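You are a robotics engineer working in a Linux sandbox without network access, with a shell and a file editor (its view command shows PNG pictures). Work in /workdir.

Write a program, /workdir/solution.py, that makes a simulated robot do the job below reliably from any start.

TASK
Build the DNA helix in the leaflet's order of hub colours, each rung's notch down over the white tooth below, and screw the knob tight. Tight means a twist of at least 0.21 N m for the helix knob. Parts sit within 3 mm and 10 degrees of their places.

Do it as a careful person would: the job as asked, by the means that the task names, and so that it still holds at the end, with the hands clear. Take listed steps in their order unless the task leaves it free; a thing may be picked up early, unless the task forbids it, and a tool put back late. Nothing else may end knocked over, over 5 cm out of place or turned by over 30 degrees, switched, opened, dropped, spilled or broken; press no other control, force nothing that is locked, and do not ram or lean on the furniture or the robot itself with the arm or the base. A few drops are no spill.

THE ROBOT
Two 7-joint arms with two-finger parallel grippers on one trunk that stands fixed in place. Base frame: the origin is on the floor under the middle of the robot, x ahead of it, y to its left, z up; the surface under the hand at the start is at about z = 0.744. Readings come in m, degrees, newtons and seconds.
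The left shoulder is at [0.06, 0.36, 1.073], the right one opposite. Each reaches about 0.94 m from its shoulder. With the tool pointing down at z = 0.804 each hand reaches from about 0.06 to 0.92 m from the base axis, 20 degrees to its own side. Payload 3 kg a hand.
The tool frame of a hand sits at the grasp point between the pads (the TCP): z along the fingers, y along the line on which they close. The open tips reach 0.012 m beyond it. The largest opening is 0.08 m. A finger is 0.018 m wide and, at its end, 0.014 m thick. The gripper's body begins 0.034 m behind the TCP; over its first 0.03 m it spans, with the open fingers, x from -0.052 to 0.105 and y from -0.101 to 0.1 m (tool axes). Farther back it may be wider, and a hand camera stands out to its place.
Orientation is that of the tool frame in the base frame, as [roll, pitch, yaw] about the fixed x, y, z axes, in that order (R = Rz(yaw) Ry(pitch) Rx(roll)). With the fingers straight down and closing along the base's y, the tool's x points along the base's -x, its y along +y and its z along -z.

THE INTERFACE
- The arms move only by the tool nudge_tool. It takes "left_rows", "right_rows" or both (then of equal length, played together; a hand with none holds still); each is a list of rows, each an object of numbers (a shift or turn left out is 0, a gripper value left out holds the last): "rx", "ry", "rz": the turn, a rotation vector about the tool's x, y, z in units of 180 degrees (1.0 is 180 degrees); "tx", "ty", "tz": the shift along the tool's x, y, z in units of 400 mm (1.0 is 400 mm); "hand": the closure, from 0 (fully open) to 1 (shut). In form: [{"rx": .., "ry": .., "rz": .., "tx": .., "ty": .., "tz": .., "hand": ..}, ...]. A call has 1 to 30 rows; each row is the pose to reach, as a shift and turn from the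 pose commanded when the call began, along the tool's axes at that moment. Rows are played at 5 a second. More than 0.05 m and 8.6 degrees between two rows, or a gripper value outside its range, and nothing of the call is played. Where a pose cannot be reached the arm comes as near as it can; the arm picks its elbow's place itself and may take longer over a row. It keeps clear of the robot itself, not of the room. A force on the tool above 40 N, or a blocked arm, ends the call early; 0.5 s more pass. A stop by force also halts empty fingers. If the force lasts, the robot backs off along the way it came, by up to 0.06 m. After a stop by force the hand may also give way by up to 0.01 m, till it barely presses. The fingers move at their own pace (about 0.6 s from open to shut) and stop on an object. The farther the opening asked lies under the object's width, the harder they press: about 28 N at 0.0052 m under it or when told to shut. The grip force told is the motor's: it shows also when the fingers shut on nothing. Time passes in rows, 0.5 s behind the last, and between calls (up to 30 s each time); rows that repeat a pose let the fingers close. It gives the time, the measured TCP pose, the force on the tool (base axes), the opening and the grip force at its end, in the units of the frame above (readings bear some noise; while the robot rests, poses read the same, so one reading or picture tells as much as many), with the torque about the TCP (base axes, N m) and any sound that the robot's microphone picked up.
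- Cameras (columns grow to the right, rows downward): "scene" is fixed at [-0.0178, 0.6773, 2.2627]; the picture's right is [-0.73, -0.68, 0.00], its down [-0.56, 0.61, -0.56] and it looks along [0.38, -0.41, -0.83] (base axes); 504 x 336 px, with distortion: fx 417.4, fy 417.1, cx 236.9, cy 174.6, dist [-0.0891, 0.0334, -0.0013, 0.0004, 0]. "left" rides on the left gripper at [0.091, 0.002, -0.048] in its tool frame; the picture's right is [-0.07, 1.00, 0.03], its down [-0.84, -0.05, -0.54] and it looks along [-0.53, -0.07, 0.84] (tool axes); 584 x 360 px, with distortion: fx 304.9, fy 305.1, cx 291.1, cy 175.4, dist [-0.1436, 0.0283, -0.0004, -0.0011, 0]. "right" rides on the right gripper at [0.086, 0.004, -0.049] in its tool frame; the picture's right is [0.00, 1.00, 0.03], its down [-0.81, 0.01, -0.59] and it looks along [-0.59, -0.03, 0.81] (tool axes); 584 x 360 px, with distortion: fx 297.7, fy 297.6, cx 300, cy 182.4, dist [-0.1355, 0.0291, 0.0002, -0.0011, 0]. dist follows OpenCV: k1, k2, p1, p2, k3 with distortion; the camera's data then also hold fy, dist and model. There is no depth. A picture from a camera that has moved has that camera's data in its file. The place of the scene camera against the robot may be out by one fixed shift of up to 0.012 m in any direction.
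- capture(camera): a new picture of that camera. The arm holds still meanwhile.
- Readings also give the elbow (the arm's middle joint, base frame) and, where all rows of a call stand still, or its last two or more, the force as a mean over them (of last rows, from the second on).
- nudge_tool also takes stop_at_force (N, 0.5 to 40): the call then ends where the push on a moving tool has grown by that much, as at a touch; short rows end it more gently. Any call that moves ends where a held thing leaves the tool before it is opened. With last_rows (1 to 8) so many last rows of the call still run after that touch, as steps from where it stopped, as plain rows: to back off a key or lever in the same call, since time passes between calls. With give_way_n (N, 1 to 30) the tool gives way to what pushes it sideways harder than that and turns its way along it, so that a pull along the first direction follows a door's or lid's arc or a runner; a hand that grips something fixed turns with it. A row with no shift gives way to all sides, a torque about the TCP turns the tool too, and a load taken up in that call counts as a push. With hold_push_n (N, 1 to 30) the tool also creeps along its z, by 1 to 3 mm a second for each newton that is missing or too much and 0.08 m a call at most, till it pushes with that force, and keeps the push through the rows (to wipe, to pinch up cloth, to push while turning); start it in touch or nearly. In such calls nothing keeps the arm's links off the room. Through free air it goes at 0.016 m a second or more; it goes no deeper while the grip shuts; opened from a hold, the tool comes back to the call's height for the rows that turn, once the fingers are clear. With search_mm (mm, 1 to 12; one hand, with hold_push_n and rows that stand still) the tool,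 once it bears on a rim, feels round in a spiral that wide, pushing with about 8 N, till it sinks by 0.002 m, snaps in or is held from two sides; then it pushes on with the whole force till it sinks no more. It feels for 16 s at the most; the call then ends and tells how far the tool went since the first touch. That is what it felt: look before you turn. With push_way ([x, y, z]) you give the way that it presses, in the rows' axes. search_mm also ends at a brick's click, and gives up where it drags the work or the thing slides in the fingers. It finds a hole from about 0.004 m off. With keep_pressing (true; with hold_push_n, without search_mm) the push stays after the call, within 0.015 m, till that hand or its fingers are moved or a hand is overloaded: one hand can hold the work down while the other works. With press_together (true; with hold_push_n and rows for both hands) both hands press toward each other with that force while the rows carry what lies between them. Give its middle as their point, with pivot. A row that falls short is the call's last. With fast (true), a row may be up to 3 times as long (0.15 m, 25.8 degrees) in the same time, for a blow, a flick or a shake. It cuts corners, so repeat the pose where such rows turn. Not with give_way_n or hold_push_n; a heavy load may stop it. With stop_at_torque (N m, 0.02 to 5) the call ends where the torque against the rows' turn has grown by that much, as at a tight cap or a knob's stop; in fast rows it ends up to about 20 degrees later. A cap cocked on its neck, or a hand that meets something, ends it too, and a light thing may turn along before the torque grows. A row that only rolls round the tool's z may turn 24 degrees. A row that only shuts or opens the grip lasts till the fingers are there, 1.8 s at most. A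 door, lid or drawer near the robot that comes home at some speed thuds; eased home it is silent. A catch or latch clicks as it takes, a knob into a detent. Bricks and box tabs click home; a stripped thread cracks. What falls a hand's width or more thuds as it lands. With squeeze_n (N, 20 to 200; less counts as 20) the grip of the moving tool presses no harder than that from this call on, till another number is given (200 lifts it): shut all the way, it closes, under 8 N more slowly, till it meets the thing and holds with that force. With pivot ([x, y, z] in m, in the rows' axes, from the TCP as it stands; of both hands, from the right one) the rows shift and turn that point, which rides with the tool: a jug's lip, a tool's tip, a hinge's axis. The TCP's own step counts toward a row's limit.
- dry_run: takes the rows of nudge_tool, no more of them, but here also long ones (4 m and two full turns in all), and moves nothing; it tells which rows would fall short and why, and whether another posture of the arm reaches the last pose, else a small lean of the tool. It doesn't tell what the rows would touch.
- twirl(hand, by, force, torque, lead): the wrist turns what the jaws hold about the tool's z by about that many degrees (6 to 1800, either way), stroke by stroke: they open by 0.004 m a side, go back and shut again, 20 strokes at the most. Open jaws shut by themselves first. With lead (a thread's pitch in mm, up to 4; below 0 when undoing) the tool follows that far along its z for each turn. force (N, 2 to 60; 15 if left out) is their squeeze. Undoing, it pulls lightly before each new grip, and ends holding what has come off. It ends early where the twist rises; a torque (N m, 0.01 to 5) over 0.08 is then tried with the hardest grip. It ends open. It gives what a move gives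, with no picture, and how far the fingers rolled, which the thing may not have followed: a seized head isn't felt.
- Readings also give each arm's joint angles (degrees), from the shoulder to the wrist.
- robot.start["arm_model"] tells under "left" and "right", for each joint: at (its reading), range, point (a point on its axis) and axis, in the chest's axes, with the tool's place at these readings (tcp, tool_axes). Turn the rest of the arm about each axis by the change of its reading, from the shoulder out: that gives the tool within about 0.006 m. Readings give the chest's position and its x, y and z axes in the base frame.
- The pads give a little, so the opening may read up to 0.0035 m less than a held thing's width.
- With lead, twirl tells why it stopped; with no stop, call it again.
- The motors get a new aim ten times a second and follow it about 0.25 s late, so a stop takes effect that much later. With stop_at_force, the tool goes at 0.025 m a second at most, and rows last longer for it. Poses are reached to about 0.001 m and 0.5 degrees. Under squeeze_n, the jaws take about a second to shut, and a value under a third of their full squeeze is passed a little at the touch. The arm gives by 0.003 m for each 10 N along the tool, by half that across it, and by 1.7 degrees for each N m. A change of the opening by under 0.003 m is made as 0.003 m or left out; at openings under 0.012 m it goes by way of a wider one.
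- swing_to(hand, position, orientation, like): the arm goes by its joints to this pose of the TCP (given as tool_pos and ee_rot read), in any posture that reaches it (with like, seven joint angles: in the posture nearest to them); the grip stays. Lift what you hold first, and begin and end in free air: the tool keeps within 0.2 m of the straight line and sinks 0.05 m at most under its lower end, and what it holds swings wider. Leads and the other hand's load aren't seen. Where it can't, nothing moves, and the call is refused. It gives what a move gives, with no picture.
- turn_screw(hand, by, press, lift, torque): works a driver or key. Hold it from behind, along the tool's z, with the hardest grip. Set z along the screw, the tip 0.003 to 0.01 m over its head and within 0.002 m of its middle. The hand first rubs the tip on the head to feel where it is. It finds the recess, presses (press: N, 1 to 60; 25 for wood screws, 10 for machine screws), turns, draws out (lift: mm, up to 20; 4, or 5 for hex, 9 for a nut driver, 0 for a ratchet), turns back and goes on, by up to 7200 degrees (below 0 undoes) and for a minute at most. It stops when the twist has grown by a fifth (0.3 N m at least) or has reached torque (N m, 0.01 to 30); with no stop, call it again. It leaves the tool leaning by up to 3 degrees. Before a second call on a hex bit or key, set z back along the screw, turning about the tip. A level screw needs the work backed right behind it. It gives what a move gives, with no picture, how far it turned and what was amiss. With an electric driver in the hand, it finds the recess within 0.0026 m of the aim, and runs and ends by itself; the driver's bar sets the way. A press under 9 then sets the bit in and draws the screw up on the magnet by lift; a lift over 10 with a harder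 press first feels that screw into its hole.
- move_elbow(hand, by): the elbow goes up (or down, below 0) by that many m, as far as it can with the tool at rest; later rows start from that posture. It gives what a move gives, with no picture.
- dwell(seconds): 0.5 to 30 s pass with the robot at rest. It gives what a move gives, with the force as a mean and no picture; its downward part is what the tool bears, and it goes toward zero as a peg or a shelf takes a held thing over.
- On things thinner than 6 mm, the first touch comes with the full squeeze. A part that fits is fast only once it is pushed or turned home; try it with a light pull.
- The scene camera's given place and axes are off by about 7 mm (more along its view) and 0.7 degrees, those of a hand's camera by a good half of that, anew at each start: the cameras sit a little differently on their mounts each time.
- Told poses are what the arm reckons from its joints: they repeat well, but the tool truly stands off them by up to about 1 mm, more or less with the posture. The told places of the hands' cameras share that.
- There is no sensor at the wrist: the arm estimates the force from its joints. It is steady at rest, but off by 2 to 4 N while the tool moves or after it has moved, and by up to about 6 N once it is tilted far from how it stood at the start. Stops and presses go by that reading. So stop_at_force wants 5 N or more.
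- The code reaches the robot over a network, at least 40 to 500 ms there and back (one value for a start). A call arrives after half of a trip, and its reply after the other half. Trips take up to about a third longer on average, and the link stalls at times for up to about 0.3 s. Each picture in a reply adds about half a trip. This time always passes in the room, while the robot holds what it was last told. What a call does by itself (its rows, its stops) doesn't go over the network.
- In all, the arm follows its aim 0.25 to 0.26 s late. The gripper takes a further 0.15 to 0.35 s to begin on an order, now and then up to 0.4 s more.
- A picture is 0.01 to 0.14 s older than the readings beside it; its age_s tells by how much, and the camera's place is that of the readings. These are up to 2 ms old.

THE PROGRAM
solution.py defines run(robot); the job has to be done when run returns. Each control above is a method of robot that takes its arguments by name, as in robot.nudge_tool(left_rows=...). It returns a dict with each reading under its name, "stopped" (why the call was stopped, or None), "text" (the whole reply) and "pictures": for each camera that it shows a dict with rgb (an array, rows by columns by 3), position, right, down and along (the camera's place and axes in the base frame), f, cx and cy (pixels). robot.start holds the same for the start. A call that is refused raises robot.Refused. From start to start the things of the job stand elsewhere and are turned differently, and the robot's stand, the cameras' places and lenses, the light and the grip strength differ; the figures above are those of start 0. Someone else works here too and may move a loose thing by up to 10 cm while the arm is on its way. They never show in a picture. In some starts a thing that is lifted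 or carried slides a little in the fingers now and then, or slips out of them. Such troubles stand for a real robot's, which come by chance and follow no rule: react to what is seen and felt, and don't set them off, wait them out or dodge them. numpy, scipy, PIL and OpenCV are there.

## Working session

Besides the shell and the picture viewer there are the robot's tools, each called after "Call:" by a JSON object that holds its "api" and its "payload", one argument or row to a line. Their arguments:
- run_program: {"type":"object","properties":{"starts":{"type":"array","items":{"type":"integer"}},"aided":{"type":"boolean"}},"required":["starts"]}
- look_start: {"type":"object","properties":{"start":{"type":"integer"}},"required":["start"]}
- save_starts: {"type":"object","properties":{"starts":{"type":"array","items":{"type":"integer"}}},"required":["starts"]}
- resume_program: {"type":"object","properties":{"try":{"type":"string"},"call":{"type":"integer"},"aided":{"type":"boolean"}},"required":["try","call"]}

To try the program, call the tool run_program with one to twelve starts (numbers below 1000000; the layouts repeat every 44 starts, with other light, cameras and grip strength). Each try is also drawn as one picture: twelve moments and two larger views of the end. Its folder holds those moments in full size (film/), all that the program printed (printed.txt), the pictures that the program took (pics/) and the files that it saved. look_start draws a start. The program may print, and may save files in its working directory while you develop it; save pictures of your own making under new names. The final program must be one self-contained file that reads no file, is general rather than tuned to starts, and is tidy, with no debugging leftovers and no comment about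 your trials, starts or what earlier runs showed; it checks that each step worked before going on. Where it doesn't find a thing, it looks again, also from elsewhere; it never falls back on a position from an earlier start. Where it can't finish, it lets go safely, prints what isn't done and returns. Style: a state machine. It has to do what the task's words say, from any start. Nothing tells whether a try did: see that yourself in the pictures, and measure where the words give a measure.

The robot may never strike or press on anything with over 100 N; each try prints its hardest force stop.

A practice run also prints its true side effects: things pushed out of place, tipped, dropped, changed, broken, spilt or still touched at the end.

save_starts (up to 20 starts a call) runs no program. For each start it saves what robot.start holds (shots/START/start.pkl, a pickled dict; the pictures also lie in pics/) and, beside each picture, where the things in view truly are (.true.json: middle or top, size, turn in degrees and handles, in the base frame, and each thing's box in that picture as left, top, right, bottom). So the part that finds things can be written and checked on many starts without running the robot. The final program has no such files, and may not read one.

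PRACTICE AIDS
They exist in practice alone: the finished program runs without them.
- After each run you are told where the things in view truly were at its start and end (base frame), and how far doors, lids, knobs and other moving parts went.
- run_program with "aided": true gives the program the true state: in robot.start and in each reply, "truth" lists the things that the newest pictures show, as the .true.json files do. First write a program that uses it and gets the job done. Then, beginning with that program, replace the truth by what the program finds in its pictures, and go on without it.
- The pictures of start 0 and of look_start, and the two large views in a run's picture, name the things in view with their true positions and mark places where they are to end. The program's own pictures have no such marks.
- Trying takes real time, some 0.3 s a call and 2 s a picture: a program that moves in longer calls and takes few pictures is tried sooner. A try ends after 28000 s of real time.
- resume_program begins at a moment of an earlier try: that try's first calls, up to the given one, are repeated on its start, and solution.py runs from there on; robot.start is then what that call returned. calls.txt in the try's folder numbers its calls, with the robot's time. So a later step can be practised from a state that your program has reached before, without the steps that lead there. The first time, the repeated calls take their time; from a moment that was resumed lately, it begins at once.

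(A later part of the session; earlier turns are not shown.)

View /workdir/tmp/ends.png

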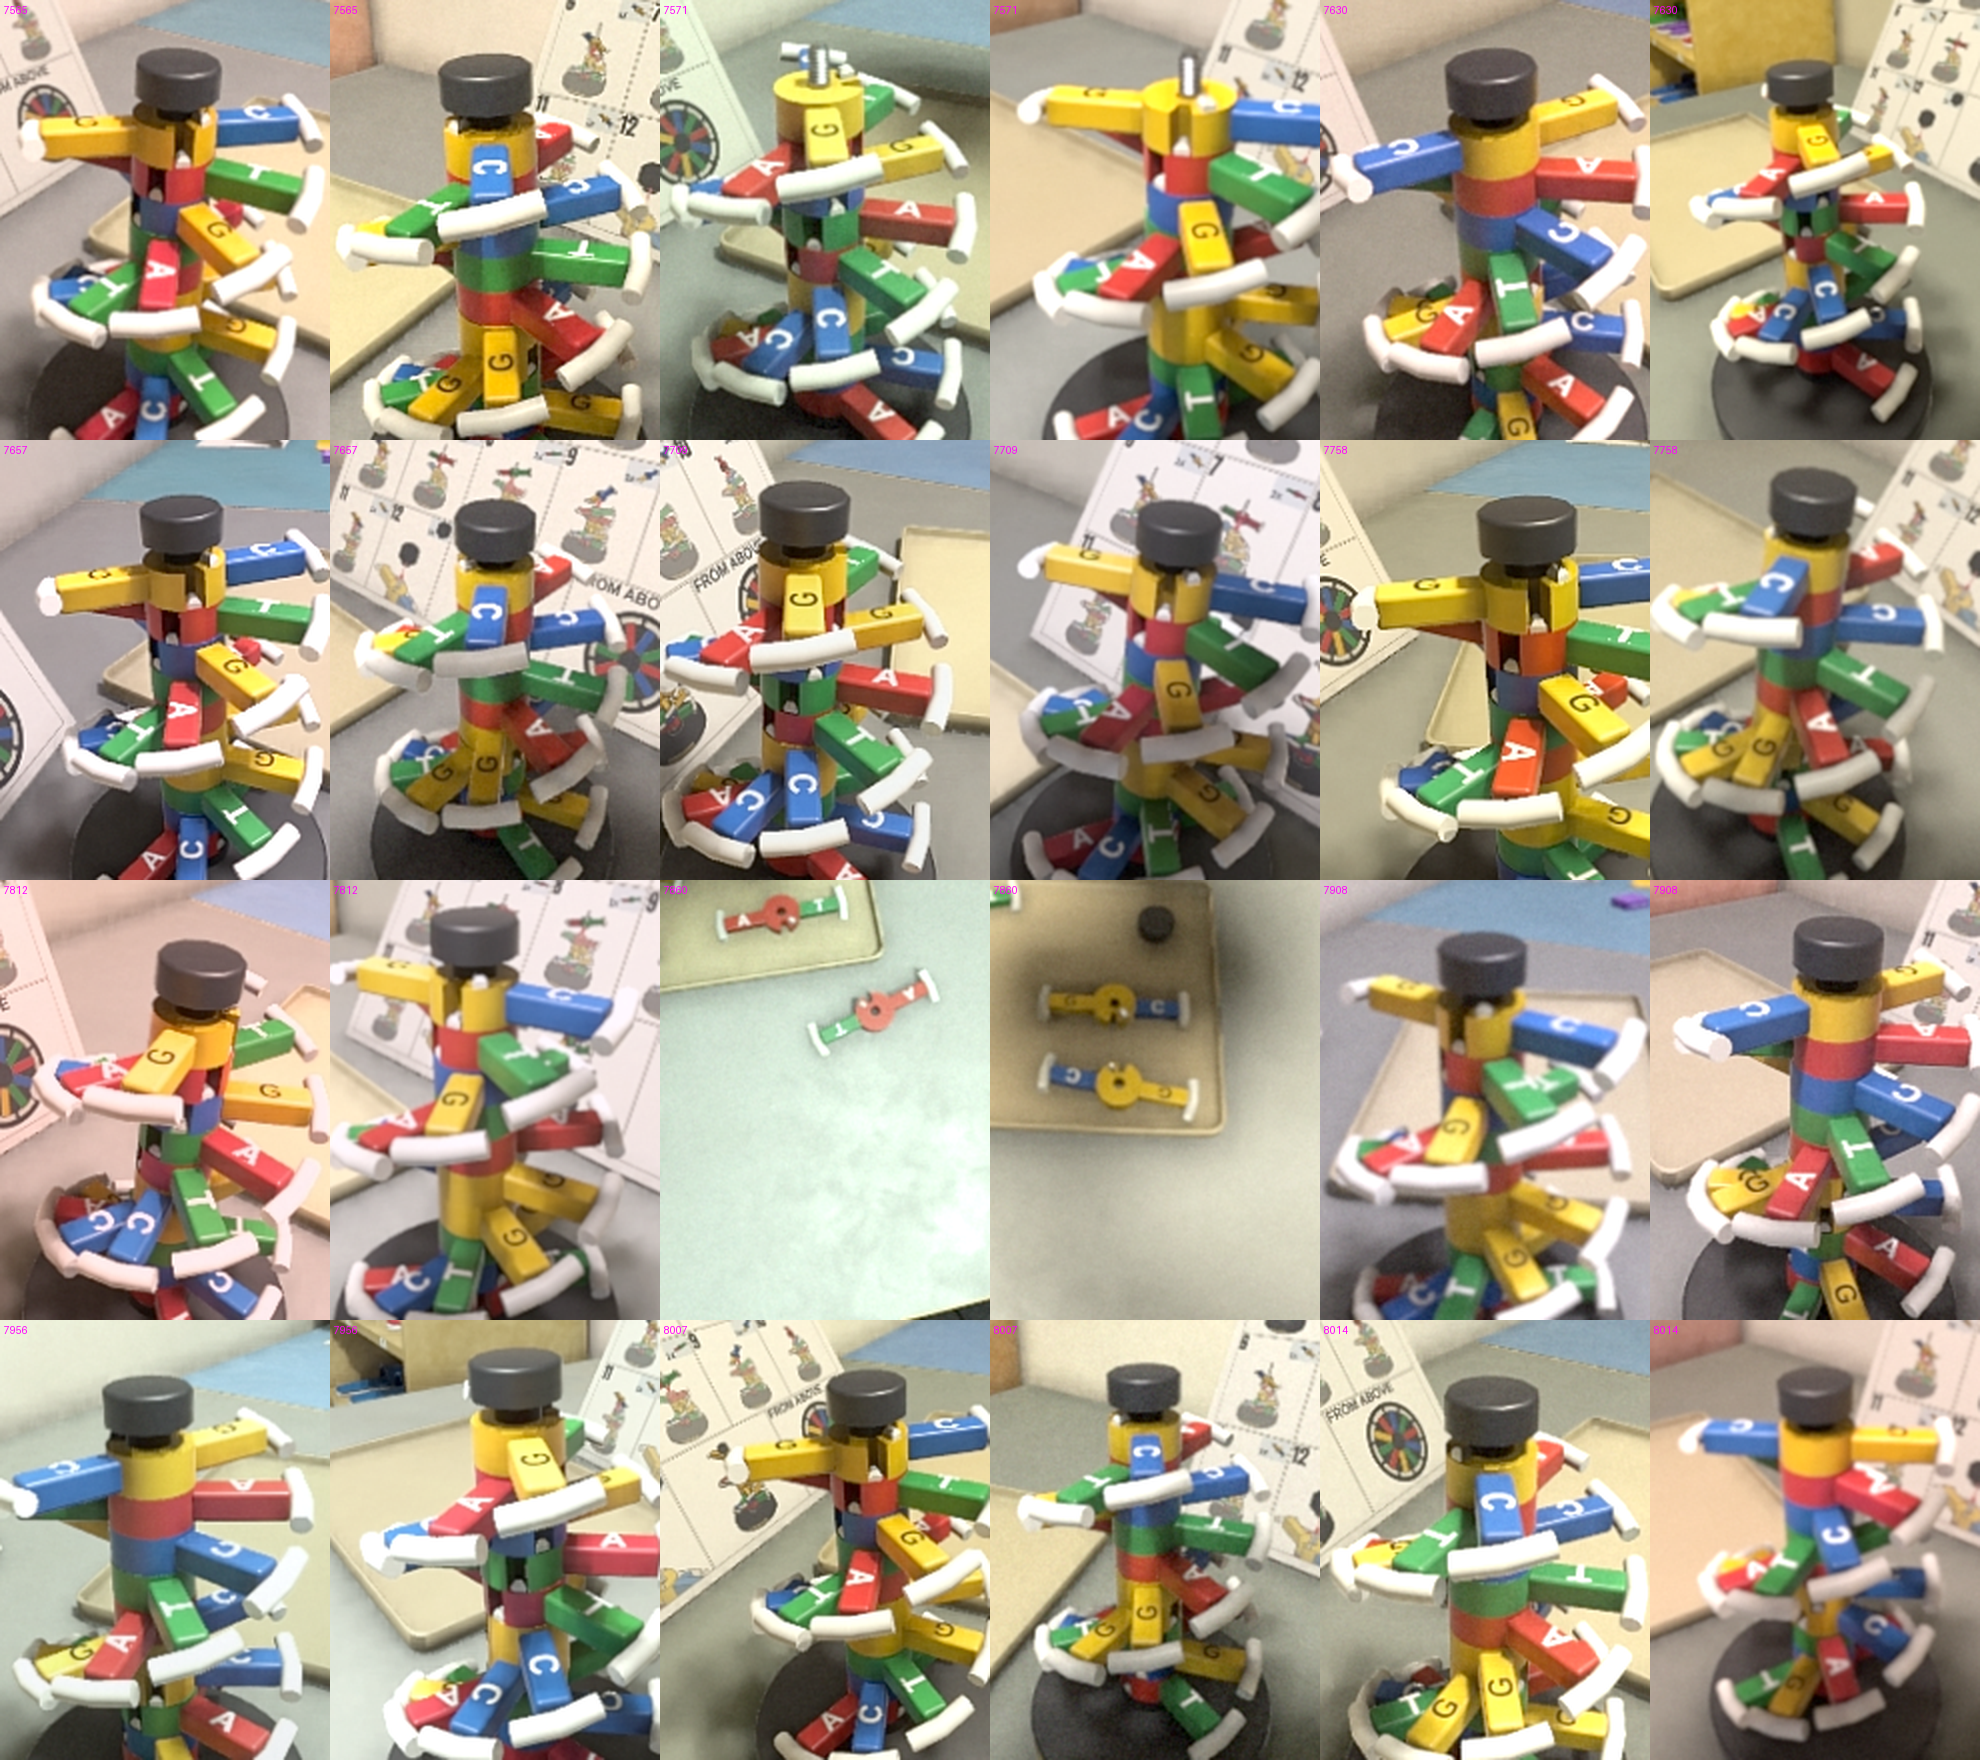

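```bash
cd /workdir && cat runs/054_start7860/printed.txt | head -30; ls runs/054_start7860; awk '{print}' runs/054_start7860/calls.txt | cut -c1-170 | sed -n 150,260p
```

```text
The leaflet's order: red, blue, green, yellow, yellow, red, green, blue, red, yellow
CHECK_RUNG: the right arm does not get to [ 0.754 -0.037  1.066]
RECOVER: the right arm does not get to [ 0.756 -0.039  1.066]
MEASURE_STAND: the stand is not where it was
MEASURE_STAND: the stand is not where it was
MEASURE_STAND: the stand is not where it was
MEASURE_STAND: the stand is not where it was
MEASURE_STAND: the stand is not where it was
MEASURE_STAND: the stand is not where it was
MEASURE_STAND: the stand is not where it was
MEASURE_STAND: the stand is not where it was
MEASURE_STAND: the stand is not where it was
MEASURE_STAND: the stand is not where it was
MEASURE_STAND: the stand is not where it was
MEASURE_STAND: the stand is not where it was
MEASURE_STAND: the stand is not where it was
MEASURE_STAND: the stand is not where it was
MEASURE_STAND: the stand is not where it was
Not done: 1 of the 10 rungs are set, and the knob is not tight.
calls.txt
film
film.png
pics
printed.txt
solution.py
150 240.7 s nudge_tool
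151 241.6 s nudge_tool
152 241.9 s capture
153 243.2 s nudge_tool
154 244.4 s nudge_tool
155 246.9 s nudge_tool
156 253.4 s nudge_tool
157 256.1 s nudge_tool
158 257.3 s nudge_tool
159 258.2 s nudge_tool
160 260.6 s nudge_tool
161 263.8 s nudge_tool
162 268.9 s nudge_tool
163 270.6 s nudge_tool
164 271.6 s nudge_tool
165 272.5 s nudge_tool
166 272.8 s capture
167 275.5 s nudge_tool
168 276.5 s nudge_tool
169 276.7 s capture
170 279.4 s nudge_tool
171 280.3 s nudge_tool
172 280.6 s capture
173 284.6 s nudge_tool
174 288.7 s nudge_tool
175 289.7 s nudge_tool
176 289.9 s capture
177 292.6 s nudge_tool
178 293.6 s nudge_tool
179 293.9 s capture
180 296.7 s nudge_tool
181 297.9 s move_elbow
182 298.9 s nudge_tool
183 299.1 s capture
184 303.4 s nudge_tool
185 304.4 s nudge_tool
186 304.6 s capture
187 306.6 s nudge_tool
188 307.5 s nudge_tool
189 311.1 s nudge_tool
190 312.2 s nudge_tool
191 313.7 s move_elbow
192 314.8 s nudge_tool
193 315.7 s nudge_tool
194 316.0 s capture
195 317.5 s nudge_tool
196 320.2 s nudge_tool
197 321.6 s nudge_tool
198 322.5 s nudge_tool
199 324.9 s nudge_tool
200 330.0 s nudge_tool
201 331.5 s nudge_tool
202 332.7 s nudge_tool
203 333.8 s nudge_tool
204 338.0 s nudge_tool
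205 338.9 s nudge_tool
206 339.1 s capture
207 340.2 s nudge_tool
208 340.5 s capture
209 341.8 s nudge_tool
210 346.2 s nudge_tool
211 347.1 s nudge_tool
212 347.3 s capture
213 348.6 s nudge_tool
214 349.8 s nudge_tool
215 352.5 s nudge_tool
216 358.5 s nudge_tool
217 361.2 s nudge_tool
218 362.4 s nudge_tool
219 363.4 s nudge_tool
220 366.8 s nudge_tool
221 369.4 s nudge_tool
222 370.4 s nudge_tool
223 371.3 s nudge_tool
224 371.6 s capture
225 373.2 s nudge_tool
226 374.3 s nudge_tool
227 377.4 s move_elbow
228 378.3 s nudge_tool
229 379.4 s nudge_tool
230 380.5 s move_elbow
231 381.4 s nudge_tool
232 382.6 s nudge_tool
233 383.8 s move_elbow
234 384.8 s nudge_tool
235 385.9 s nudge_tool
236 386.9 s move_elbow
237 388.0 s nudge_tool
238 389.3 s nudge_tool
239 390.3 s move_elbow
240 391.3 s nudge_tool
241 392.4 s nudge_tool
242 393.5 s move_elbow
243 394.7 s nudge_tool
244 398.4 s nudge_tool
245 402.6 s nudge_tool
246 403.5 s nudge_tool
247 404.6 s nudge_tool
248 406.3 s move_elbow
249 407.3 s nudge_tool
250 408.4 s nudge_tool
251 409.5 s move_elbow
252 410.5 s nudge_tool
253 411.6 s nudge_tool
254 413.0 s move_elbow
255 413.9 s nudge_tool
256 415.1 s nudge_tool
257 416.3 s move_elbow
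258 417.2 s nudge_tool
259 418.4 s nudge_tool
260 419.6 s move_elbow
```

```bash
cd /workdir && cat tmp/win.py; ls runs/054_start7860/pics | wc -l; python3 tmp/win.py runs/054_start7860 296 520 tmp/w.png; sed -n 260,320p runs/054_start7860/calls.txt | tr '\n' ';'; ls runs/054_start7860/film
```

```text
import sys,glob,json
from PIL import Image, ImageDraw
d,t0,t1,out=sys.argv[1],float(sys.argv[2]),float(sys.argv[3]),sys.argv[4]
caps=[l.split() for l in open(d+'/calls.txt') if 'capture' in l]
fs=sorted([f for f in glob.glob(d+'/pics/*.png') if not f.split('/')[-1].startswith('000')],key=lambda f:int(f.split('/')[-1].split('_')[0]))
print(len(caps),len(fs))
sel=[(c,f) for c,f in zip(caps,fs) if t0<=float(c[1])<=t1]
W,H=467,288;n=4
m=Image.new('RGB',(W*n,H*((len(sel)+n-1)//n)))
for i,(c,f) in enumerate(sel):
    im=Image.open(f).convert('RGB').rotate(180).resize((W,H))
    j=json.load(open(f[:-4]+'.json'))
    ImageDraw.Draw(im).text((4,4),f"call {c[0]} {c[1]}s {f.split('/')[-1]}",fill=(255,0,255))
    print(c[0],c[1],f.split('/')[-1],j['position'],j['along'])
    m.paste(im,((i%n)*W,(i//n)*H))
m.save(out)
420
207 207
183 299.1 215_right.png [0.7254, -0.131, 0.9307] [-0.0667, 0.7076, -0.7035]
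186 304.6 219_right.png [0.7042, -0.1723, 0.9216] [0.461, 0.0576, -0.8855]
194 316.0 227_right.png [0.8187, -0.2916, 0.8102] [-0.1036, 0.8773, -0.4687]
206 339.1 241_left.png [0.8023, 0.2555, 1.045] [-0.3263, -0.8452, -0.4232]
208 340.5 243_right.png [0.8078, -0.0681, 0.9541] [-0.5555, 0.6881, -0.4668]
212 347.3 247_left.png [0.8024, 0.2554, 1.045] [-0.3264, -0.8452, -0.4231]
224 371.6 260_right.png [0.8301, -0.0971, 0.8709] [-0.5483, 0.701, -0.4561]
280 447.1 320_left.png [0.4913, 0.1731, 1.1849] [0.262, -0.0668, -0.9627]
283 450.0 323_left.png [0.5548, 0.1732, 1.1647] [0.4948, -0.066, -0.8665]
286 453.6 326_right.png [0.4925, -0.3055, 1.182] [0.2988, -0.0655, -0.952]
289 456.5 329_right.png [0.5567, -0.3056, 1.1627] [0.5313, -0.0615, -0.845]
293 467.6 334_left.png [0.6406, -0.0488, 0.9517] [0.6782, 0.0672, -0.7317]
296 471.4 337_left.png [0.6914, 0.0782, 0.9516] [0.4477, -0.5139, -0.7318]
299 474.7 340_left.png [0.7741, 0.1144, 0.951] [0.0722, -0.6809, -0.7287]
303 484.8 344_right.png [0.6372, 0.0213, 0.8994] [0.7711, -0.2859, -0.569]
307 490.4 348_right.png [0.6552, -0.124, 0.8987] [0.6764, 0.47, -0.5671]
310 494.3 352_right.png [0.7836, -0.194, 0.8993] [0.008, 0.8231, -0.5679]
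317 508.6 359_left.png [0.4906, 0.1726, 1.1856] [0.2609, -0.064, -0.9633]
321 512.5 363_left.png [0.5534, 0.1728, 1.1653] [0.4993, -0.0696, -0.8636]
325 517.2 367_right.png [0.4945, -0.3074, 1.1823] [0.2948, -0.0649, -0.9533]
260 419.6 s move_elbow;261 420.6 s nudge_tool;262 421.7 s nudge_tool;263 422.9 s move_elbow;264 424.1 s nudge_tool;265 425.2 s nudge_tool;266 426.2 s nudge_tool;267 427.3 s nudge_tool;268 428.7 s move_elbow;269 429.8 s nudge_tool;270 431.0 s nudge_tool;271 432.1 s move_elbow;272 433.1 s nudge_tool;273 434.2 s nudge_tool;274 435.3 s move_elbow;275 436.2 s nudge_tool;276 441.8 s swing_to;277 442.9 s nudge_tool;278 445.9 s nudge_tool;279 446.8 s nudge_tool;280 447.1 s capture;281 448.8 s nudge_tool;282 449.7 s nudge_tool;283 450.0 s capture;284 452.4 s nudge_tool;285 453.4 s nudge_tool;286 453.6 s capture;287 455.3 s nudge_tool;288 456.3 s nudge_tool;289 456.5 s capture;290 462.9 s nudge_tool;291 466.4 s nudge_tool;292 467.4 s nudge_tool;293 467.6 s capture;294 470.3 s nudge_tool;295 471.2 s nudge_tool;296 471.4 s capture;297 473.5 s nudge_tool;298 474.4 s nudge_tool;299 474.7 s capture;300 479.1 s nudge_tool;301 483.6 s nudge_tool;302 484.6 s nudge_tool;303 484.8 s capture;304 487.5 s nudge_tool;305 489.2 s move_elbow;306 490.1 s nudge_tool;307 490.4 s capture;308 493.1 s nudge_tool;309 494.1 s nudge_tool;310 494.3 s capture;311 495.6 s nudge_tool;312 499.8 s nudge_tool;313 503.6 s nudge_tool;314 506.4 s nudge_tool;315 507.4 s move_elbow;316 508.4 s nudge_tool;317 508.6 s capture;318 510.3 s nudge_tool;319 511.4 s move_elbow;320 512.3 s nudge_tool;00_0s.png
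01_50s.png
02_88s.png
03_160s.png
04_229s.png
05_358s.png
06_493s.png
07_717s.png
08_839s.png
09_1036s.png
10_1217s.png
11_1450s.png
```

```bash
cd /workdir && cat src/p3_motion.py
```

```text
# ---------------------------------------------------------------------------- the room
class Trouble(Exception):
    """A step did not work."""


class Stuck(Trouble):
    """An arm touches nothing, but its joints do not get it to its aim."""


def cloud(xs, ys, zs, pad):
    return [(*point, pad) for point in product(xs, ys, zs)]


@lru_cache
def hand_cloud(opening):
    """Points of the hand in the tool's frame, each with the room that it wants around it.
    Only the first TIP_POINTS may come near the floor."""
    def fingers(xs, depths, zs, pad):
        return cloud(xs, np.outer((-1, 1), opening / 2 + np.array(depths)).ravel(), zs, pad)

    return np.array(
        fingers(np.linspace(-0.009, 0.009, 5), np.linspace(0, 0.014, 4), (0.012, 0.006, 0), 0.001)
        + fingers((-0.009, 0, 0.009), (0, 0.009, 0.018), (-0.008, -0.016), 0.002)
        + fingers((-0.01, 0.01), (0, 0.013, 0.026), (-0.028,), 0.004)
        + cloud((-0.022, 0, 0.022), np.linspace(-0.09, 0.09, 11), (-0.044, -0.07, -0.1), 0.012)
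        + cloud((-0.046,), (-0.01, 0, 0.01), (-0.05, -0.075), 0.008)
        + cloud((0.079,), (-0.016, -0.005, 0.005, 0.016), (-0.034,), 0.004)
        + cloud((0.092,), (-0.016, -0.005, 0.005, 0.016), (-0.047,), 0.004)
        + cloud((0.105,), (-0.016, -0.005, 0.005, 0.016), (-0.06,), 0.004)
        + [(0.075, 0, -0.07, 0.018), (0.05, 0, -0.09, 0.018),
           (0, 0, -0.14, 0.06), (0, 0, -0.21, 0.075)])


TIP_POINTS = 120
RUNG_CLOUD = np.array(cloud(np.linspace(-0.05, 0.05, 7), (-0.011, 0.011), (0.008,), 0.008))
KNOB_CLOUD = np.array([(0.0, 0.0, 0.012, 0.016)])
Solid = namedtuple("Solid", "frame half rounding")


def cloud_of(thing):
    return RUNG_CLOUD if thing.colour else KNOB_CLOUD


def post(foot, radius, height):
    return Solid(placed(foot), (radius, radius, height), radius)


def rung_solids(rung):
    frame, top = rung.frame, HUB_HEIGHT + TOOTH_HEIGHT
    shapes = [(0.0, (HUB_RADIUS, HUB_RADIUS, top / 2), HUB_RADIUS),
              (0.0, (CAP_ORBIT, 0.006, 0.006), 0.0),
              *((side * CAP_ORBIT, (0.005, CAP_HALF, HUB_HEIGHT / 2), 0.003) for side in (-1, 1))]
    return [Solid(frame @ placed((x, 0.0, half[2])), half, rounding)
            for x, half, rounding in shapes]


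def tray_solids(tray):
    long, wide = TRAY_HALF
    walls = [((side * (long - TRAY_WALL / 2), 0.0, 0.0), (TRAY_WALL / 2, wide, TRAY_RIM))
             for side in (-1, 1)]
    walls += [((0.0, side * (wide - TRAY_WALL / 2), 0.0), (long, TRAY_WALL / 2, TRAY_RIM))
              for side in (-1, 1)]
    return [Solid(tray.frame @ placed(middle), half, 0.0) for middle, half in walls]


class Obstacles:
    """Boxes with rounded upright edges, over a floor."""

    def __init__(self, solids, floor):
        self.floor = floor
        self.axes = np.array([solid.frame.R for solid in solids])
        self.middles = np.array([solid.frame.p for solid in solids])
        self.halves = np.array([solid.half for solid in solids])
        self.roundings = np.array([solid.rounding for solid in solids])

    def distance(self, points):
        """From each point to the nearest box, up to 0.12; below zero inside a round one."""
        middle = points.mean(axis=0)
        spans = np.linalg.norm(self.halves, axis=1) + np.linalg.norm(points - middle, axis=1).max()
        near = np.linalg.norm(self.middles - middle, axis=1) < spans + 0.12
        rounding = self.roundings[near, None]
        local = (points - self.middles[near, None]) @ self.axes[near]
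        out = np.abs(local) - self.halves[near, None]
        x, y, z = out[..., 0] + rounding, out[..., 1] + rounding, out[..., 2]
        level = np.hypot(np.maximum(x, 0), np.maximum(y, 0)) - rounding
        inside = np.minimum(np.maximum(level, z), 0)
        return (np.hypot(np.maximum(level, 0), np.maximum(z, 0)) + inside).min(axis=0, initial=0.12)

    def around(self, thing):
        """The distances from the points of a lying thing to the nearest box."""
        return self.distance(thing.frame(cloud_of(thing)[:, :3]))

    def clearance(self, arm, pose, opening, load=None):
        """The room that the arm and its load (a cloud in the tool's frame) have to spare."""
        hand, forearm = hand_cloud(round(opening, 3)), arm.forearm(pose)
        spots = hand if load is None else np.vstack([hand, load])
        points = pose.frame(spots[:, :3])
        return min(np.min(self.distance(points) - spots[:, 3]),
                   np.min(self.distance(forearm[:, :3]) - forearm[:, 3]),
                   np.min((points[:, 2] - self.floor - spots[:, 3])[TIP_POINTS:len(hand)]))


@dataclass
class Room:
    """What is known of the table and the things on it. The stack holds the rungs that are set;
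    rod_taken says that one more part is, or may be, on the rod."""
    table: float = 0.744
    stand: Thing = None
    sheet: Frame = None
    knob: Thing = None
    trays: list = field(default_factory=list)
    rungs: list = field(default_factory=list)
    stack: list = field(default_factory=list)
    rod_taken: bool = False

    def patch(self):
        """The middle and the half sizes of the part of the table that the arms can reach."""
        return np.array([0.6, -0.08, self.table]), 0.38, 0.66

    def inner_patch(self):
        """The same for the part that both of them can reach."""
        return np.array([0.65, -0.08, self.table]), 0.25, 0.42

    def leaflet(self):
        """The frame of the leaflet's header, or a guess at it."""
        return self.sheet or placed(self.stand.p + (0.32, 0.0, HEADER_HEIGHT))

    def on_table(self, p):
        """The leaflet stands in the middle of the table's back edge."""
        behind, aside, _ = self.leaflet().inverse()(p)
        return -0.68 < behind < 0.1 and abs(aside) < 0.6

    def ground(self, p):
        """The point of the table or of a tray's floor under p."""
        inside = any(np.all(np.abs(tray.frame.inverse()(p)[:2]) < TRAY_HALF) for tray in self.trays)
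        return np.array([p[0], p[1], self.table + TRAY_FLOOR * inside])

    def seat(self, level):
        """The point on the rod's axis where the rung of this level rests."""
        return self.stand.p + UP * (COLLAR_TOP + HUB_HEIGHT * level)

    def stack_top(self):
        return COLLAR_TOP + HUB_HEIGHT * len(self.stack) + 0.025 * self.rod_taken

    def stack_parts(self):
        return [drum(RUNG_HALF, COLLAR_TOP, self.stack_top())] if self.stack else []

    def is_free(self, p, margin):
        """Whether p lies off the stand and this far from the middle lines of the known rungs."""
        spines = [rung.frame(np.linspace((-0.04, 0, 0), (0.04, 0, 0), 9)) for rung in self.rungs]
        return (gap(p, self.stand.p) > BASE_RADIUS
                and all(gap(p, point) > margin for spine in spines for point in spine))

    def overhang(self, thing):
        """How far the stack's rungs may reach over a lying thing."""
        spots = cloud_of(thing)
        gaps = [gap(point, self.stand.p) for point in thing.frame(spots[:, :3])] - spots[:, 3]
        return max(RUNG_HALF + 0.004 - gaps.min(), 0.0) if self.stack else 0.0

    def wall_between(self, pose, opening):
        """Whether a tray's wall stands between the fingers. It is too thin to show in their
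        opening, so they would carry the tray along with what they grip."""
        jaws = cloud((-0.009, 0.0, 0.009), np.linspace(-0.5, 0.5, 19) * opening, (0.012, 0.0), 0.0)
        points = pose.frame(np.array(jaws)[:, :3])
        return any(Obstacles(tray_solids(tray), self.table).distance(points).min() < 0.0015
                   for tray in self.trays)

    def add(self, thing):
        if thing.colour:
            self.rungs.append(thing)
        else:
            self.knob = thing

    def remove(self, thing):
        if thing.colour:
            self.rungs.remove(min(self.rungs, key=lambda rung: gap(rung.p, thing.p)))
        else:
            self.knob = None

    def screens(self):
        """What stands up from the table and may hide, or be mistaken for, a loose thing."""
        parts = []
        if self.sheet:
            sheet = block((0.0,), np.linspace(-0.5, 0.5, 9) * SHEET_WIDTH,
                          np.linspace(-0.28, 0.01, 7))
            parts += moved([sheet], self.sheet @ placed(np.zeros(3), 0.0, SHEET_LEAN))
        return parts + moved(self.stack_parts(), self.stand.frame)

    def obstacles(self, without=None):
        """All that the hands must keep off, but for one thing. Of the stand, the base and the
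        bare rod always count."""
        if self.stand is None:
            everything = Solid(placed((0.8, 0.0, self.table)), (0.4, 1.0, 0.28), 0.0)
            return Obstacles([everything], self.table)
        # Until the leaflet is found, all the room behind the stand counts as taken.
        sheet = self.sheet or placed(self.stand.p + (0.2, 0.0, HEADER_HEIGHT))
        width = SHEET_WIDTH / 2 + 0.015 if self.sheet else 0.6
        slope = sheet @ placed(np.zeros(3), 0.0, SHEET_LEAN) @ placed((0.094, 0.0, -0.175))
        solids = [Solid(slope, (0.1, width, 0.2), 0.0),
                  Solid(sheet @ placed((0.33, 0.0, 0.0)), (0.3, 1.5, 1.5), 0.0),
                  post(self.stand.p, BASE_RADIUS + 0.002, 0.017)]
        if without is self.stand:
            solids.append(post(self.stand.p, ROD_RADIUS, ROD_TOP))
        else:
            solids += [post(self.stand.p, HUB_RADIUS, COLLAR_TOP + TOOTH_HEIGHT),
                       post(self.stand.p, 0.012, ROD_TOP + 0.003)]
        if without is not self.stand and (self.stack or self.rod_taken):
            solids.append(post(self.stand.p, RUNG_HALF + 0.003, self.stack_top()))
        return Obstacles(solids + self.loose_solids(without), self.table + 0.002)

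    def loose_solids(self, without=None):
        solids = [solid for tray in self.trays for solid in tray_solids(tray)]
        solids += [solid for rung in self.rungs if rung is not without
                   for solid in rung_solids(rung)]
        if self.knob not in (None, without):
            solids.append(post(self.knob.p, KNOB_RADIUS + 0.001, KNOB_HEIGHT))
        return solids


# ---------------------------------------------------------------------------- grips
@dataclass(frozen=True, eq=False)
class Grip:
    """A way to hold a thing: the TCP's pose in the thing's frame, how wide the fingers come
    down, what the opening reads once they hold, and how much it is disliked."""
    local: Pose
    opening: float
    width: float
    cost: float = 0.0

    def on(self, thing):
        """The hand's pose. Its fingers always close along a level line."""
        tilt = self.local.tilt + heading(self.local.yaw) @ (-thing.lean, thing.roll, 0.0)
        return Pose(thing.frame(self.local.p), thing.yaw + self.local.yaw, tilt)

    def load(self, thing):
        """The held thing's cloud in the tool's frame."""
        spots = cloud_of(thing)
        return np.column_stack([self.local.frame.inverse()(spots[:, :3]), spots[:, 3]])


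def pinch(spot, yaw, tilt, tips=0.0013):
    """The pose that has the fingers' lowest corners this high and their ends around the spot."""
    sine, cosine = np.sin(np.radians(tilt)), np.cos(np.radians(tilt))
    height = tips + 0.012 * cosine + 0.009 * abs(sine)
    return Pose(spot - heading(yaw) * 0.0095 * sine + UP * height, yaw, tilt)


# The rod passes the hand only if it holds a bar and leans well away from the hub.
THREADING_TILT = 27.0
THREADING_GRIPS = [Grip(pinch(-0.0312 * heading(yaw), yaw, THREADING_TILT), 0.026, 0.0114)
                   for yaw in (0.0, 180.0)]
SCREWING_GRIP = Grip(pinch(np.zeros(3), 0.0, 0.0, 0.0065), 0.05, 0.031)
TILTS = (0.0, 8.0, 14.0, 20.0, 27.0, -15.0, -27.0)
RIGHTING_TILTS = (-25.0, 20.0, -35.0, 10.0, -15.0, 0.0, 27.0, -45.0, -53.0, 36.0, -62.0)


@lru_cache
def carrying_grips(is_rung):
    """Grips that will do to bring a thing to a better place, the best liked first."""
    grips = []
    if not is_rung:
        for tilt, tips, opening in product((*TILTS, 35.0, -38.0), (0.0055, 0.0142), (0.05, 0.041)):
            cost = abs(tilt) / 30 + (opening < 0.05) / 2 + (tips > 0.01) * (1 + abs(tilt) / 10)
            grips.append(Grip(pinch(np.zeros(3), 0.0, tilt, tips), opening, 0.031, cost))
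        return sorted(grips, key=lambda grip: grip.cost)
    for side, yaw, tilt in product((-1, 1), (0.0, 180.0), TILTS):
        lean = abs(tilt) / 60
        for opening, aside, cost in ((0.028, 0, 0.0), (0.021, 0, 0.3), (0.018, 0, 0.7),
                                     (0.018, 0.001, 0.9), (0.018, -0.001, 0.9)):
            spot = np.array([side * 0.0312, aside, 0.0])
            grips.append(Grip(pinch(spot, yaw, tilt), opening, 0.0114, cost + lean))
        grips += [Grip(pinch(np.zeros(3), yaw + side * skew, tilt), 0.042, 0.031, 2.0 + lean)
                  for skew in (12.0, 28.0)]
        # A cap rises towards its anticlockwise end. Leaning fingers slip off the other one.
        ends = (1, -1) if abs(tilt) < 10.0 else (1,)
        for end, (opening, cost) in product(ends, ((0.024, 1.0), (0.018, 1.4))):
            spot = side * np.array([CAP_ORBIT - 0.0005, end * 0.018, 0.0])
            grips.append(Grip(pinch(spot, yaw + 90.0, tilt), opening, 0.008,
                              cost + lean + (end < 0) * (1.2 + 6 * lean)))
    return sorted(grips, key=lambda grip: grip.cost)


def righting_grips(thing, tilt):
    """Yields grips, with the hand at this tilt, that close along the axis about which the thing
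    has fallen over: on the two sides of the knob's head, or on an upper end of a rung's cap."""
    frame = thing.frame
    if not thing.colour:
        spot = thing.p + UP * (0.0165 if thing.lean == 180 else 0.021)
        yield Grip(Pose(frame.inverse()(spot), 0.0, tilt + thing.lean), 0.045, 0.031)
        return
    ends = sorted(product((-1, 1), repeat=2), key=lambda end: -np.prod(end) * frame.R[2, 2])
    for (side, end), way in product(ends, (-1, 1)):
        along = Pose(thing.p, thing.yaw + 90.0 * way, tilt).frame.R[:, 2]
        _, outward, across = along @ frame.R
        if outward * end < 0.1:
            tips = frame((side * (CAP_ORBIT - 0.001), end * (0.0075 + 0.009 * abs(across)),
                          HUB_HEIGHT / 2 + side * end * 0.003 + 0.006 * across))
            tips[2] = max(tips[2], thing.p[2] + 0.0013 + 0.009 * np.hypot(*along[:2]))
            local = Pose(frame.inverse()(tips - along * 0.012), 90.0 * way, tilt - thing.roll * way)
            yield Grip(local, 0.024, 0.008)


def touches(thing):
    """Ways to set the shut fingers on the thing's top, the most upright first."""
    spots = [(0.0, KNOB_HEIGHT)]
    if thing.colour:
        spots = [(0.0, HUB_HEIGHT), (0.0312, BAR_HIGH), (-0.0312, BAR_HIGH)]
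    tilts = (0.0, 15.0, 27.0, 35.0, -35.0, 42.0, -50.0)
    return [Grip(pinch(heading(yaw) * 0.00017 * tilt + (x, 0.0, 0.0), yaw, tilt, top), 0.0, 0.0)
            for (x, top), tilt, yaw in product(spots, tilts, np.arange(0.0, 360.0, 15.0))]


# ---------------------------------------------------------------------------- the arms
OPEN = 0.08
UPPER_ARM, LOWER_ARM = 0.327, 0.393
EASY_BEND, LEAST_BEND, MOST_TWIST = 8.0, -20.0, 138.0
HAND_BALLS = np.array([(0, -0.06, -0.07, 0.055), (0, 0, -0.07, 0.06), (0, 0.06, -0.07, 0.055),
                       (0, -0.035, -0.01, 0.035), (0, 0.035, -0.01, 0.035),
                       (0.085, 0, -0.055, 0.035), (0, 0, -0.14, 0.06), (0, 0, -0.22, 0.07)])
# How far from the wrist towards the elbow, how far towards the other arm, and the radius.
FOREARM_BALLS = np.array([(0.0, 0.0, 0.075), (0.0, 0.08, 0.075), (0.06, 0.085, 0.065),
                          (0.12, 0.07, 0.065), (0.18, 0.03, 0.075), (0.25, 0.0, 0.08),
                          (0.32, 0.0, 0.08), (0.39, 0.0, 0.08)])


class Arm:
    """One arm with its hand and camera. The readings are shared with the other arm."""

    def __init__(self, robot, readings, side):
        self.robot, self.readings, self.side = robot, readings, side
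        self.sign = 1 if side == "left" else -1
        self.shoulder = np.array([0.06, 0.36 * self.sign, readings["chest position"][2]])
        self.aim = Pose(np.zeros(3), 0.0)
        self.resume()
        self.opening = OPEN
        self.held = self.grip = self.first_grip = None
        self.failed_poses = deque(maxlen=4)
        picture = robot.capture(camera=side)["pictures"][side]
        self.mount = self.tool().inverse() @ told_frame(picture)
        self.cast = np.ones(3)
        self.fix = placed(np.zeros(3))

    def reading(self, name):
        return np.array(self.readings[f"{self.side}_{name}"], float)

    def call(self, control, **arguments):
        """Runs a control, keeps its readings, and tells why it stopped, if it did."""
        try:
            reply = getattr(self.robot, control)(**arguments)
        except self.robot.Refused as refusal:
            raise Trouble(f"the {self.side} arm refused {control}: {refusal}") from refusal
        self.readings.update(reply)
        return reply["stopped"]

    def tool(self):
        return placed(self.reading("tool_pos"), *self.reading("ee_rot")[::-1])

    def resume(self):
        """Takes the measured pose as the commanded one."""
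        self.aim = Pose.of(self.tool(), self.aim.yaw)

    def miss(self, pose):
        return self.tool().offset(pose.frame)

    # ---- reach
    def wrist(self, pose):
        along = pose.frame.R[:, 2]
        flange = pose.p - 0.207 * along
        inward = self.shoulder - flange
        return flange + 0.088 * unit(inward - along * (inward @ along))

    def twist(self, pose):
        """How far the last joint is from the middle of its travel."""
        return pose.yaw - bearing(pose.p - self.shoulder) + 45.0 * self.sign

    def limb(self, pose):
        """The wrist's place and the direction from there to the elbow, with the elbow up."""
        wrist = self.wrist(pose)
        way = unit(wrist - self.shoulder)
        stretch = min(np.linalg.norm(wrist - self.shoulder), 0.719)
        along = (stretch ** 2 + UPPER_ARM ** 2 - LOWER_ARM ** 2) / (2 * stretch)
        rise = np.sqrt(max(UPPER_ARM ** 2 - along ** 2, 0.0))
        return wrist, unit(self.shoulder + way * along + unit(UP - way * way[2]) * rise - wrist)

    def bend(self, pose):
        """How far the wrist is bent inwards. Where it passes straight, it may flip over, and
        then winds up against its stops."""
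        wrist, back = self.limb(pose)
        plane = np.array([-UP, unit((wrist - self.shoulder) * (1, 1, 0))])
        return bearing(plane @ -back) - bearing(plane @ pose.frame.R[:, 2]) - 12.0

    def spare_reach(self, pose):
        """How far the arm is from its limits: stretched out, folded up, or the wrist bent back
        or twisted to its stop. A degree counts as 4 mm."""
        stretch = np.linalg.norm(self.wrist(pose) - self.shoulder)
        return min(0.717 - stretch, stretch - 0.25, 0.004 * (self.bend(pose) - LEAST_BEND),
                   0.004 * (MOST_TWIST - abs(self.twist(pose))))

    def reaches(self, pose, spare, bend=EASY_BEND):
        return self.bend(pose) >= bend and self.spare_reach(pose) >= spare

    def unwound(self, pose):
        """The same pose with its yaw counted so that the last joint can follow."""
        twist = self.twist(pose)
        return replace(pose, yaw=pose.yaw + wrap(twist) - twist)

    def forearm(self, pose):
        """Balls (x, y, z, radius) that cover the wrist and the forearm, with the elbow up."""
        wrist, back = self.limb(pose)
        inward = unit(np.cross(back, pose.frame.R[:, 2])) * self.sign
        return np.column_stack([wrist + FOREARM_BALLS[:, :2] @ (back, inward), FOREARM_BALLS[:, 2]])

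    def bulk(self, pose):
        hand = np.column_stack([pose.frame(HAND_BALLS[:, :3]), HAND_BALLS[:, 3]])
        return np.vstack([hand, self.forearm(pose)])

    def apart(self, pose, other, other_pose=None):
        """The gap between this arm at that pose and the other arm."""
        mine, theirs = self.bulk(pose)[:, None], other.bulk(other_pose or other.aim)
        spans = np.linalg.norm(mine[..., :3] - theirs[:, :3], axis=2)
        return np.min(spans - mine[..., 3] - theirs[:, 3])

    # ---- moving
    def play(self, poses, closure=None, **options):
        """Plays poses as rows, and tells why the robot stopped, if it did."""
        for first in range(0, len(poses), 30):
            rows = []
            for pose in poses[first:first + 30]:
                step = self.aim.frame.inverse() @ pose.frame
                turn = Rotation.from_matrix(step.R).as_rotvec() / np.pi
                rows.append(dict(zip(("tx", "ty", "tz", "rx", "ry", "rz"),
                                     map(float, (*step.p / 0.4, *turn)))))
                if closure is not None:
                    rows[-1]["hand"] = closure
            stopped = self.call("nudge_tool", **{f"{self.side}_rows": rows}, **options)
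            self.aim = poses[first + len(rows) - 1]
            if stopped:
                self.resume()
                return stopped
        return None

    def move(self, *goals, step=0.04, within=0.004):
        """Goes through free air by way of these poses, and makes sure that it arrives."""
        for _ in range(3):
            poses = [self.aim]
            for goal in goals:
                poses += poses[-1].towards(goal, step, 7.5)
            stopped = self.play(poses[1:] + poses[-1:])
            if stopped:
                raise Trouble(f"the {self.side} arm was stopped: {stopped}")
            if self.miss(goals[-1]) > within:
                self.play([self.aim] * 2)
            if self.miss(goals[-1]) <= within:
                return
            self.raise_elbow()
            self.resume()
            goals = goals[-1:]
        if self.miss(goals[-1]) > within + 0.002:
            raise Stuck(f"the {self.side} arm does not get to {goals[-1].p.round(3)}")

    def raise_elbow(self):
        """Left to itself, the elbow wanders aside move by move, till a joint meets its stop."""
        if abs(self.reading("joint angles")[2]) > 28.0:
            self.call("move_elbow", hand=self.side, by=0.3)

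    def wound_up(self):
        return np.abs(self.reading("joint angles")[[2, 4]]).max() > 60.0

    def swing(self, goal):
        """Goes to the goal by the joints, into a plain posture. This needs room all round."""
        turn = -self.sign * bearing(goal.p - self.shoulder)
        angles = Rotation.from_matrix(goal.frame.R).as_euler("xyz", degrees=True)
        self.call("swing_to", hand=self.side, position=goal.p.tolist(),
                  orientation=angles.tolist(), like=[turn, -30.0, 0.0, 150.0, 0.0, 60.0, turn])
        self.aim = goal
        self.resume()

    def feel_to(self, goal, step=0.003, force=8.0):
        """Creeps to the goal. False if something is in the way. The force reading wanders, so
        a stop counts only if the hand gets no farther when it tries again."""
        for _ in range(6):
            before = self.aim.p
            if not self.play(self.aim.towards(goal, step, 1.5) + [goal], stop_at_force=force):
                return True
            if np.linalg.norm(self.aim.p - before) < 0.002:
                break
            step = min(step, 0.001)
        return False

    def spread(self, opening):
        """Sets the fingers to this opening; 0 grips. Returns what the opening then reads."""
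        self.opening = opening
        self.play([self.aim], closure=1.0 - opening / OPEN)
        self.play([self.aim], closure=1.0 - opening / OPEN)
        return float(self.reading("opening"))

    def holds(self):
        return self.held is not None and abs(self.reading("opening") - self.grip.width) < 0.0035

    def held_frame(self):
        return self.tool() @ self.grip.local.frame.inverse()

    def load(self):
        return None if self.held is None else self.grip.load(self.held)

    def hang(self, pose):
        """How far the load reaches down under the TCP in this pose."""
        load = self.load()
        return 0.0 if load is None else np.max(load[:, 3] - load[:, :3] @ pose.frame.R[2])

    # ---- seeing
    def facing(self, target, distance, yaw, tilt):
        """The pose from which the camera has the target a little short of its picture's middle."""
        axes = Pose(np.zeros(3), yaw, tilt).frame.R
        sight = axes @ self.mount.R @ unit(np.array([0.0, -0.05, 1.0]))
        return self.unwound(Pose(target - sight * distance - axes @ self.mount.p, yaw, tilt))

    def fingers(self, margin):
        return moved(finger_parts(float(self.reading("opening")), margin), self.tool())

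    def snap(self):
        """A picture, with the fingers' places in it."""
        self.play([self.aim])
        picture = self.robot.capture(camera=self.side)["pictures"][self.side]
        return picture, self.fingers(0.006)

    def develop(self, shot, screens=()):
        picture, fingers = shot
        return View(picture, told_frame(picture) @ self.fix, self.cast, [*fingers, *screens])

    def view(self, screens=()):
        return self.develop(self.snap(), screens)
```

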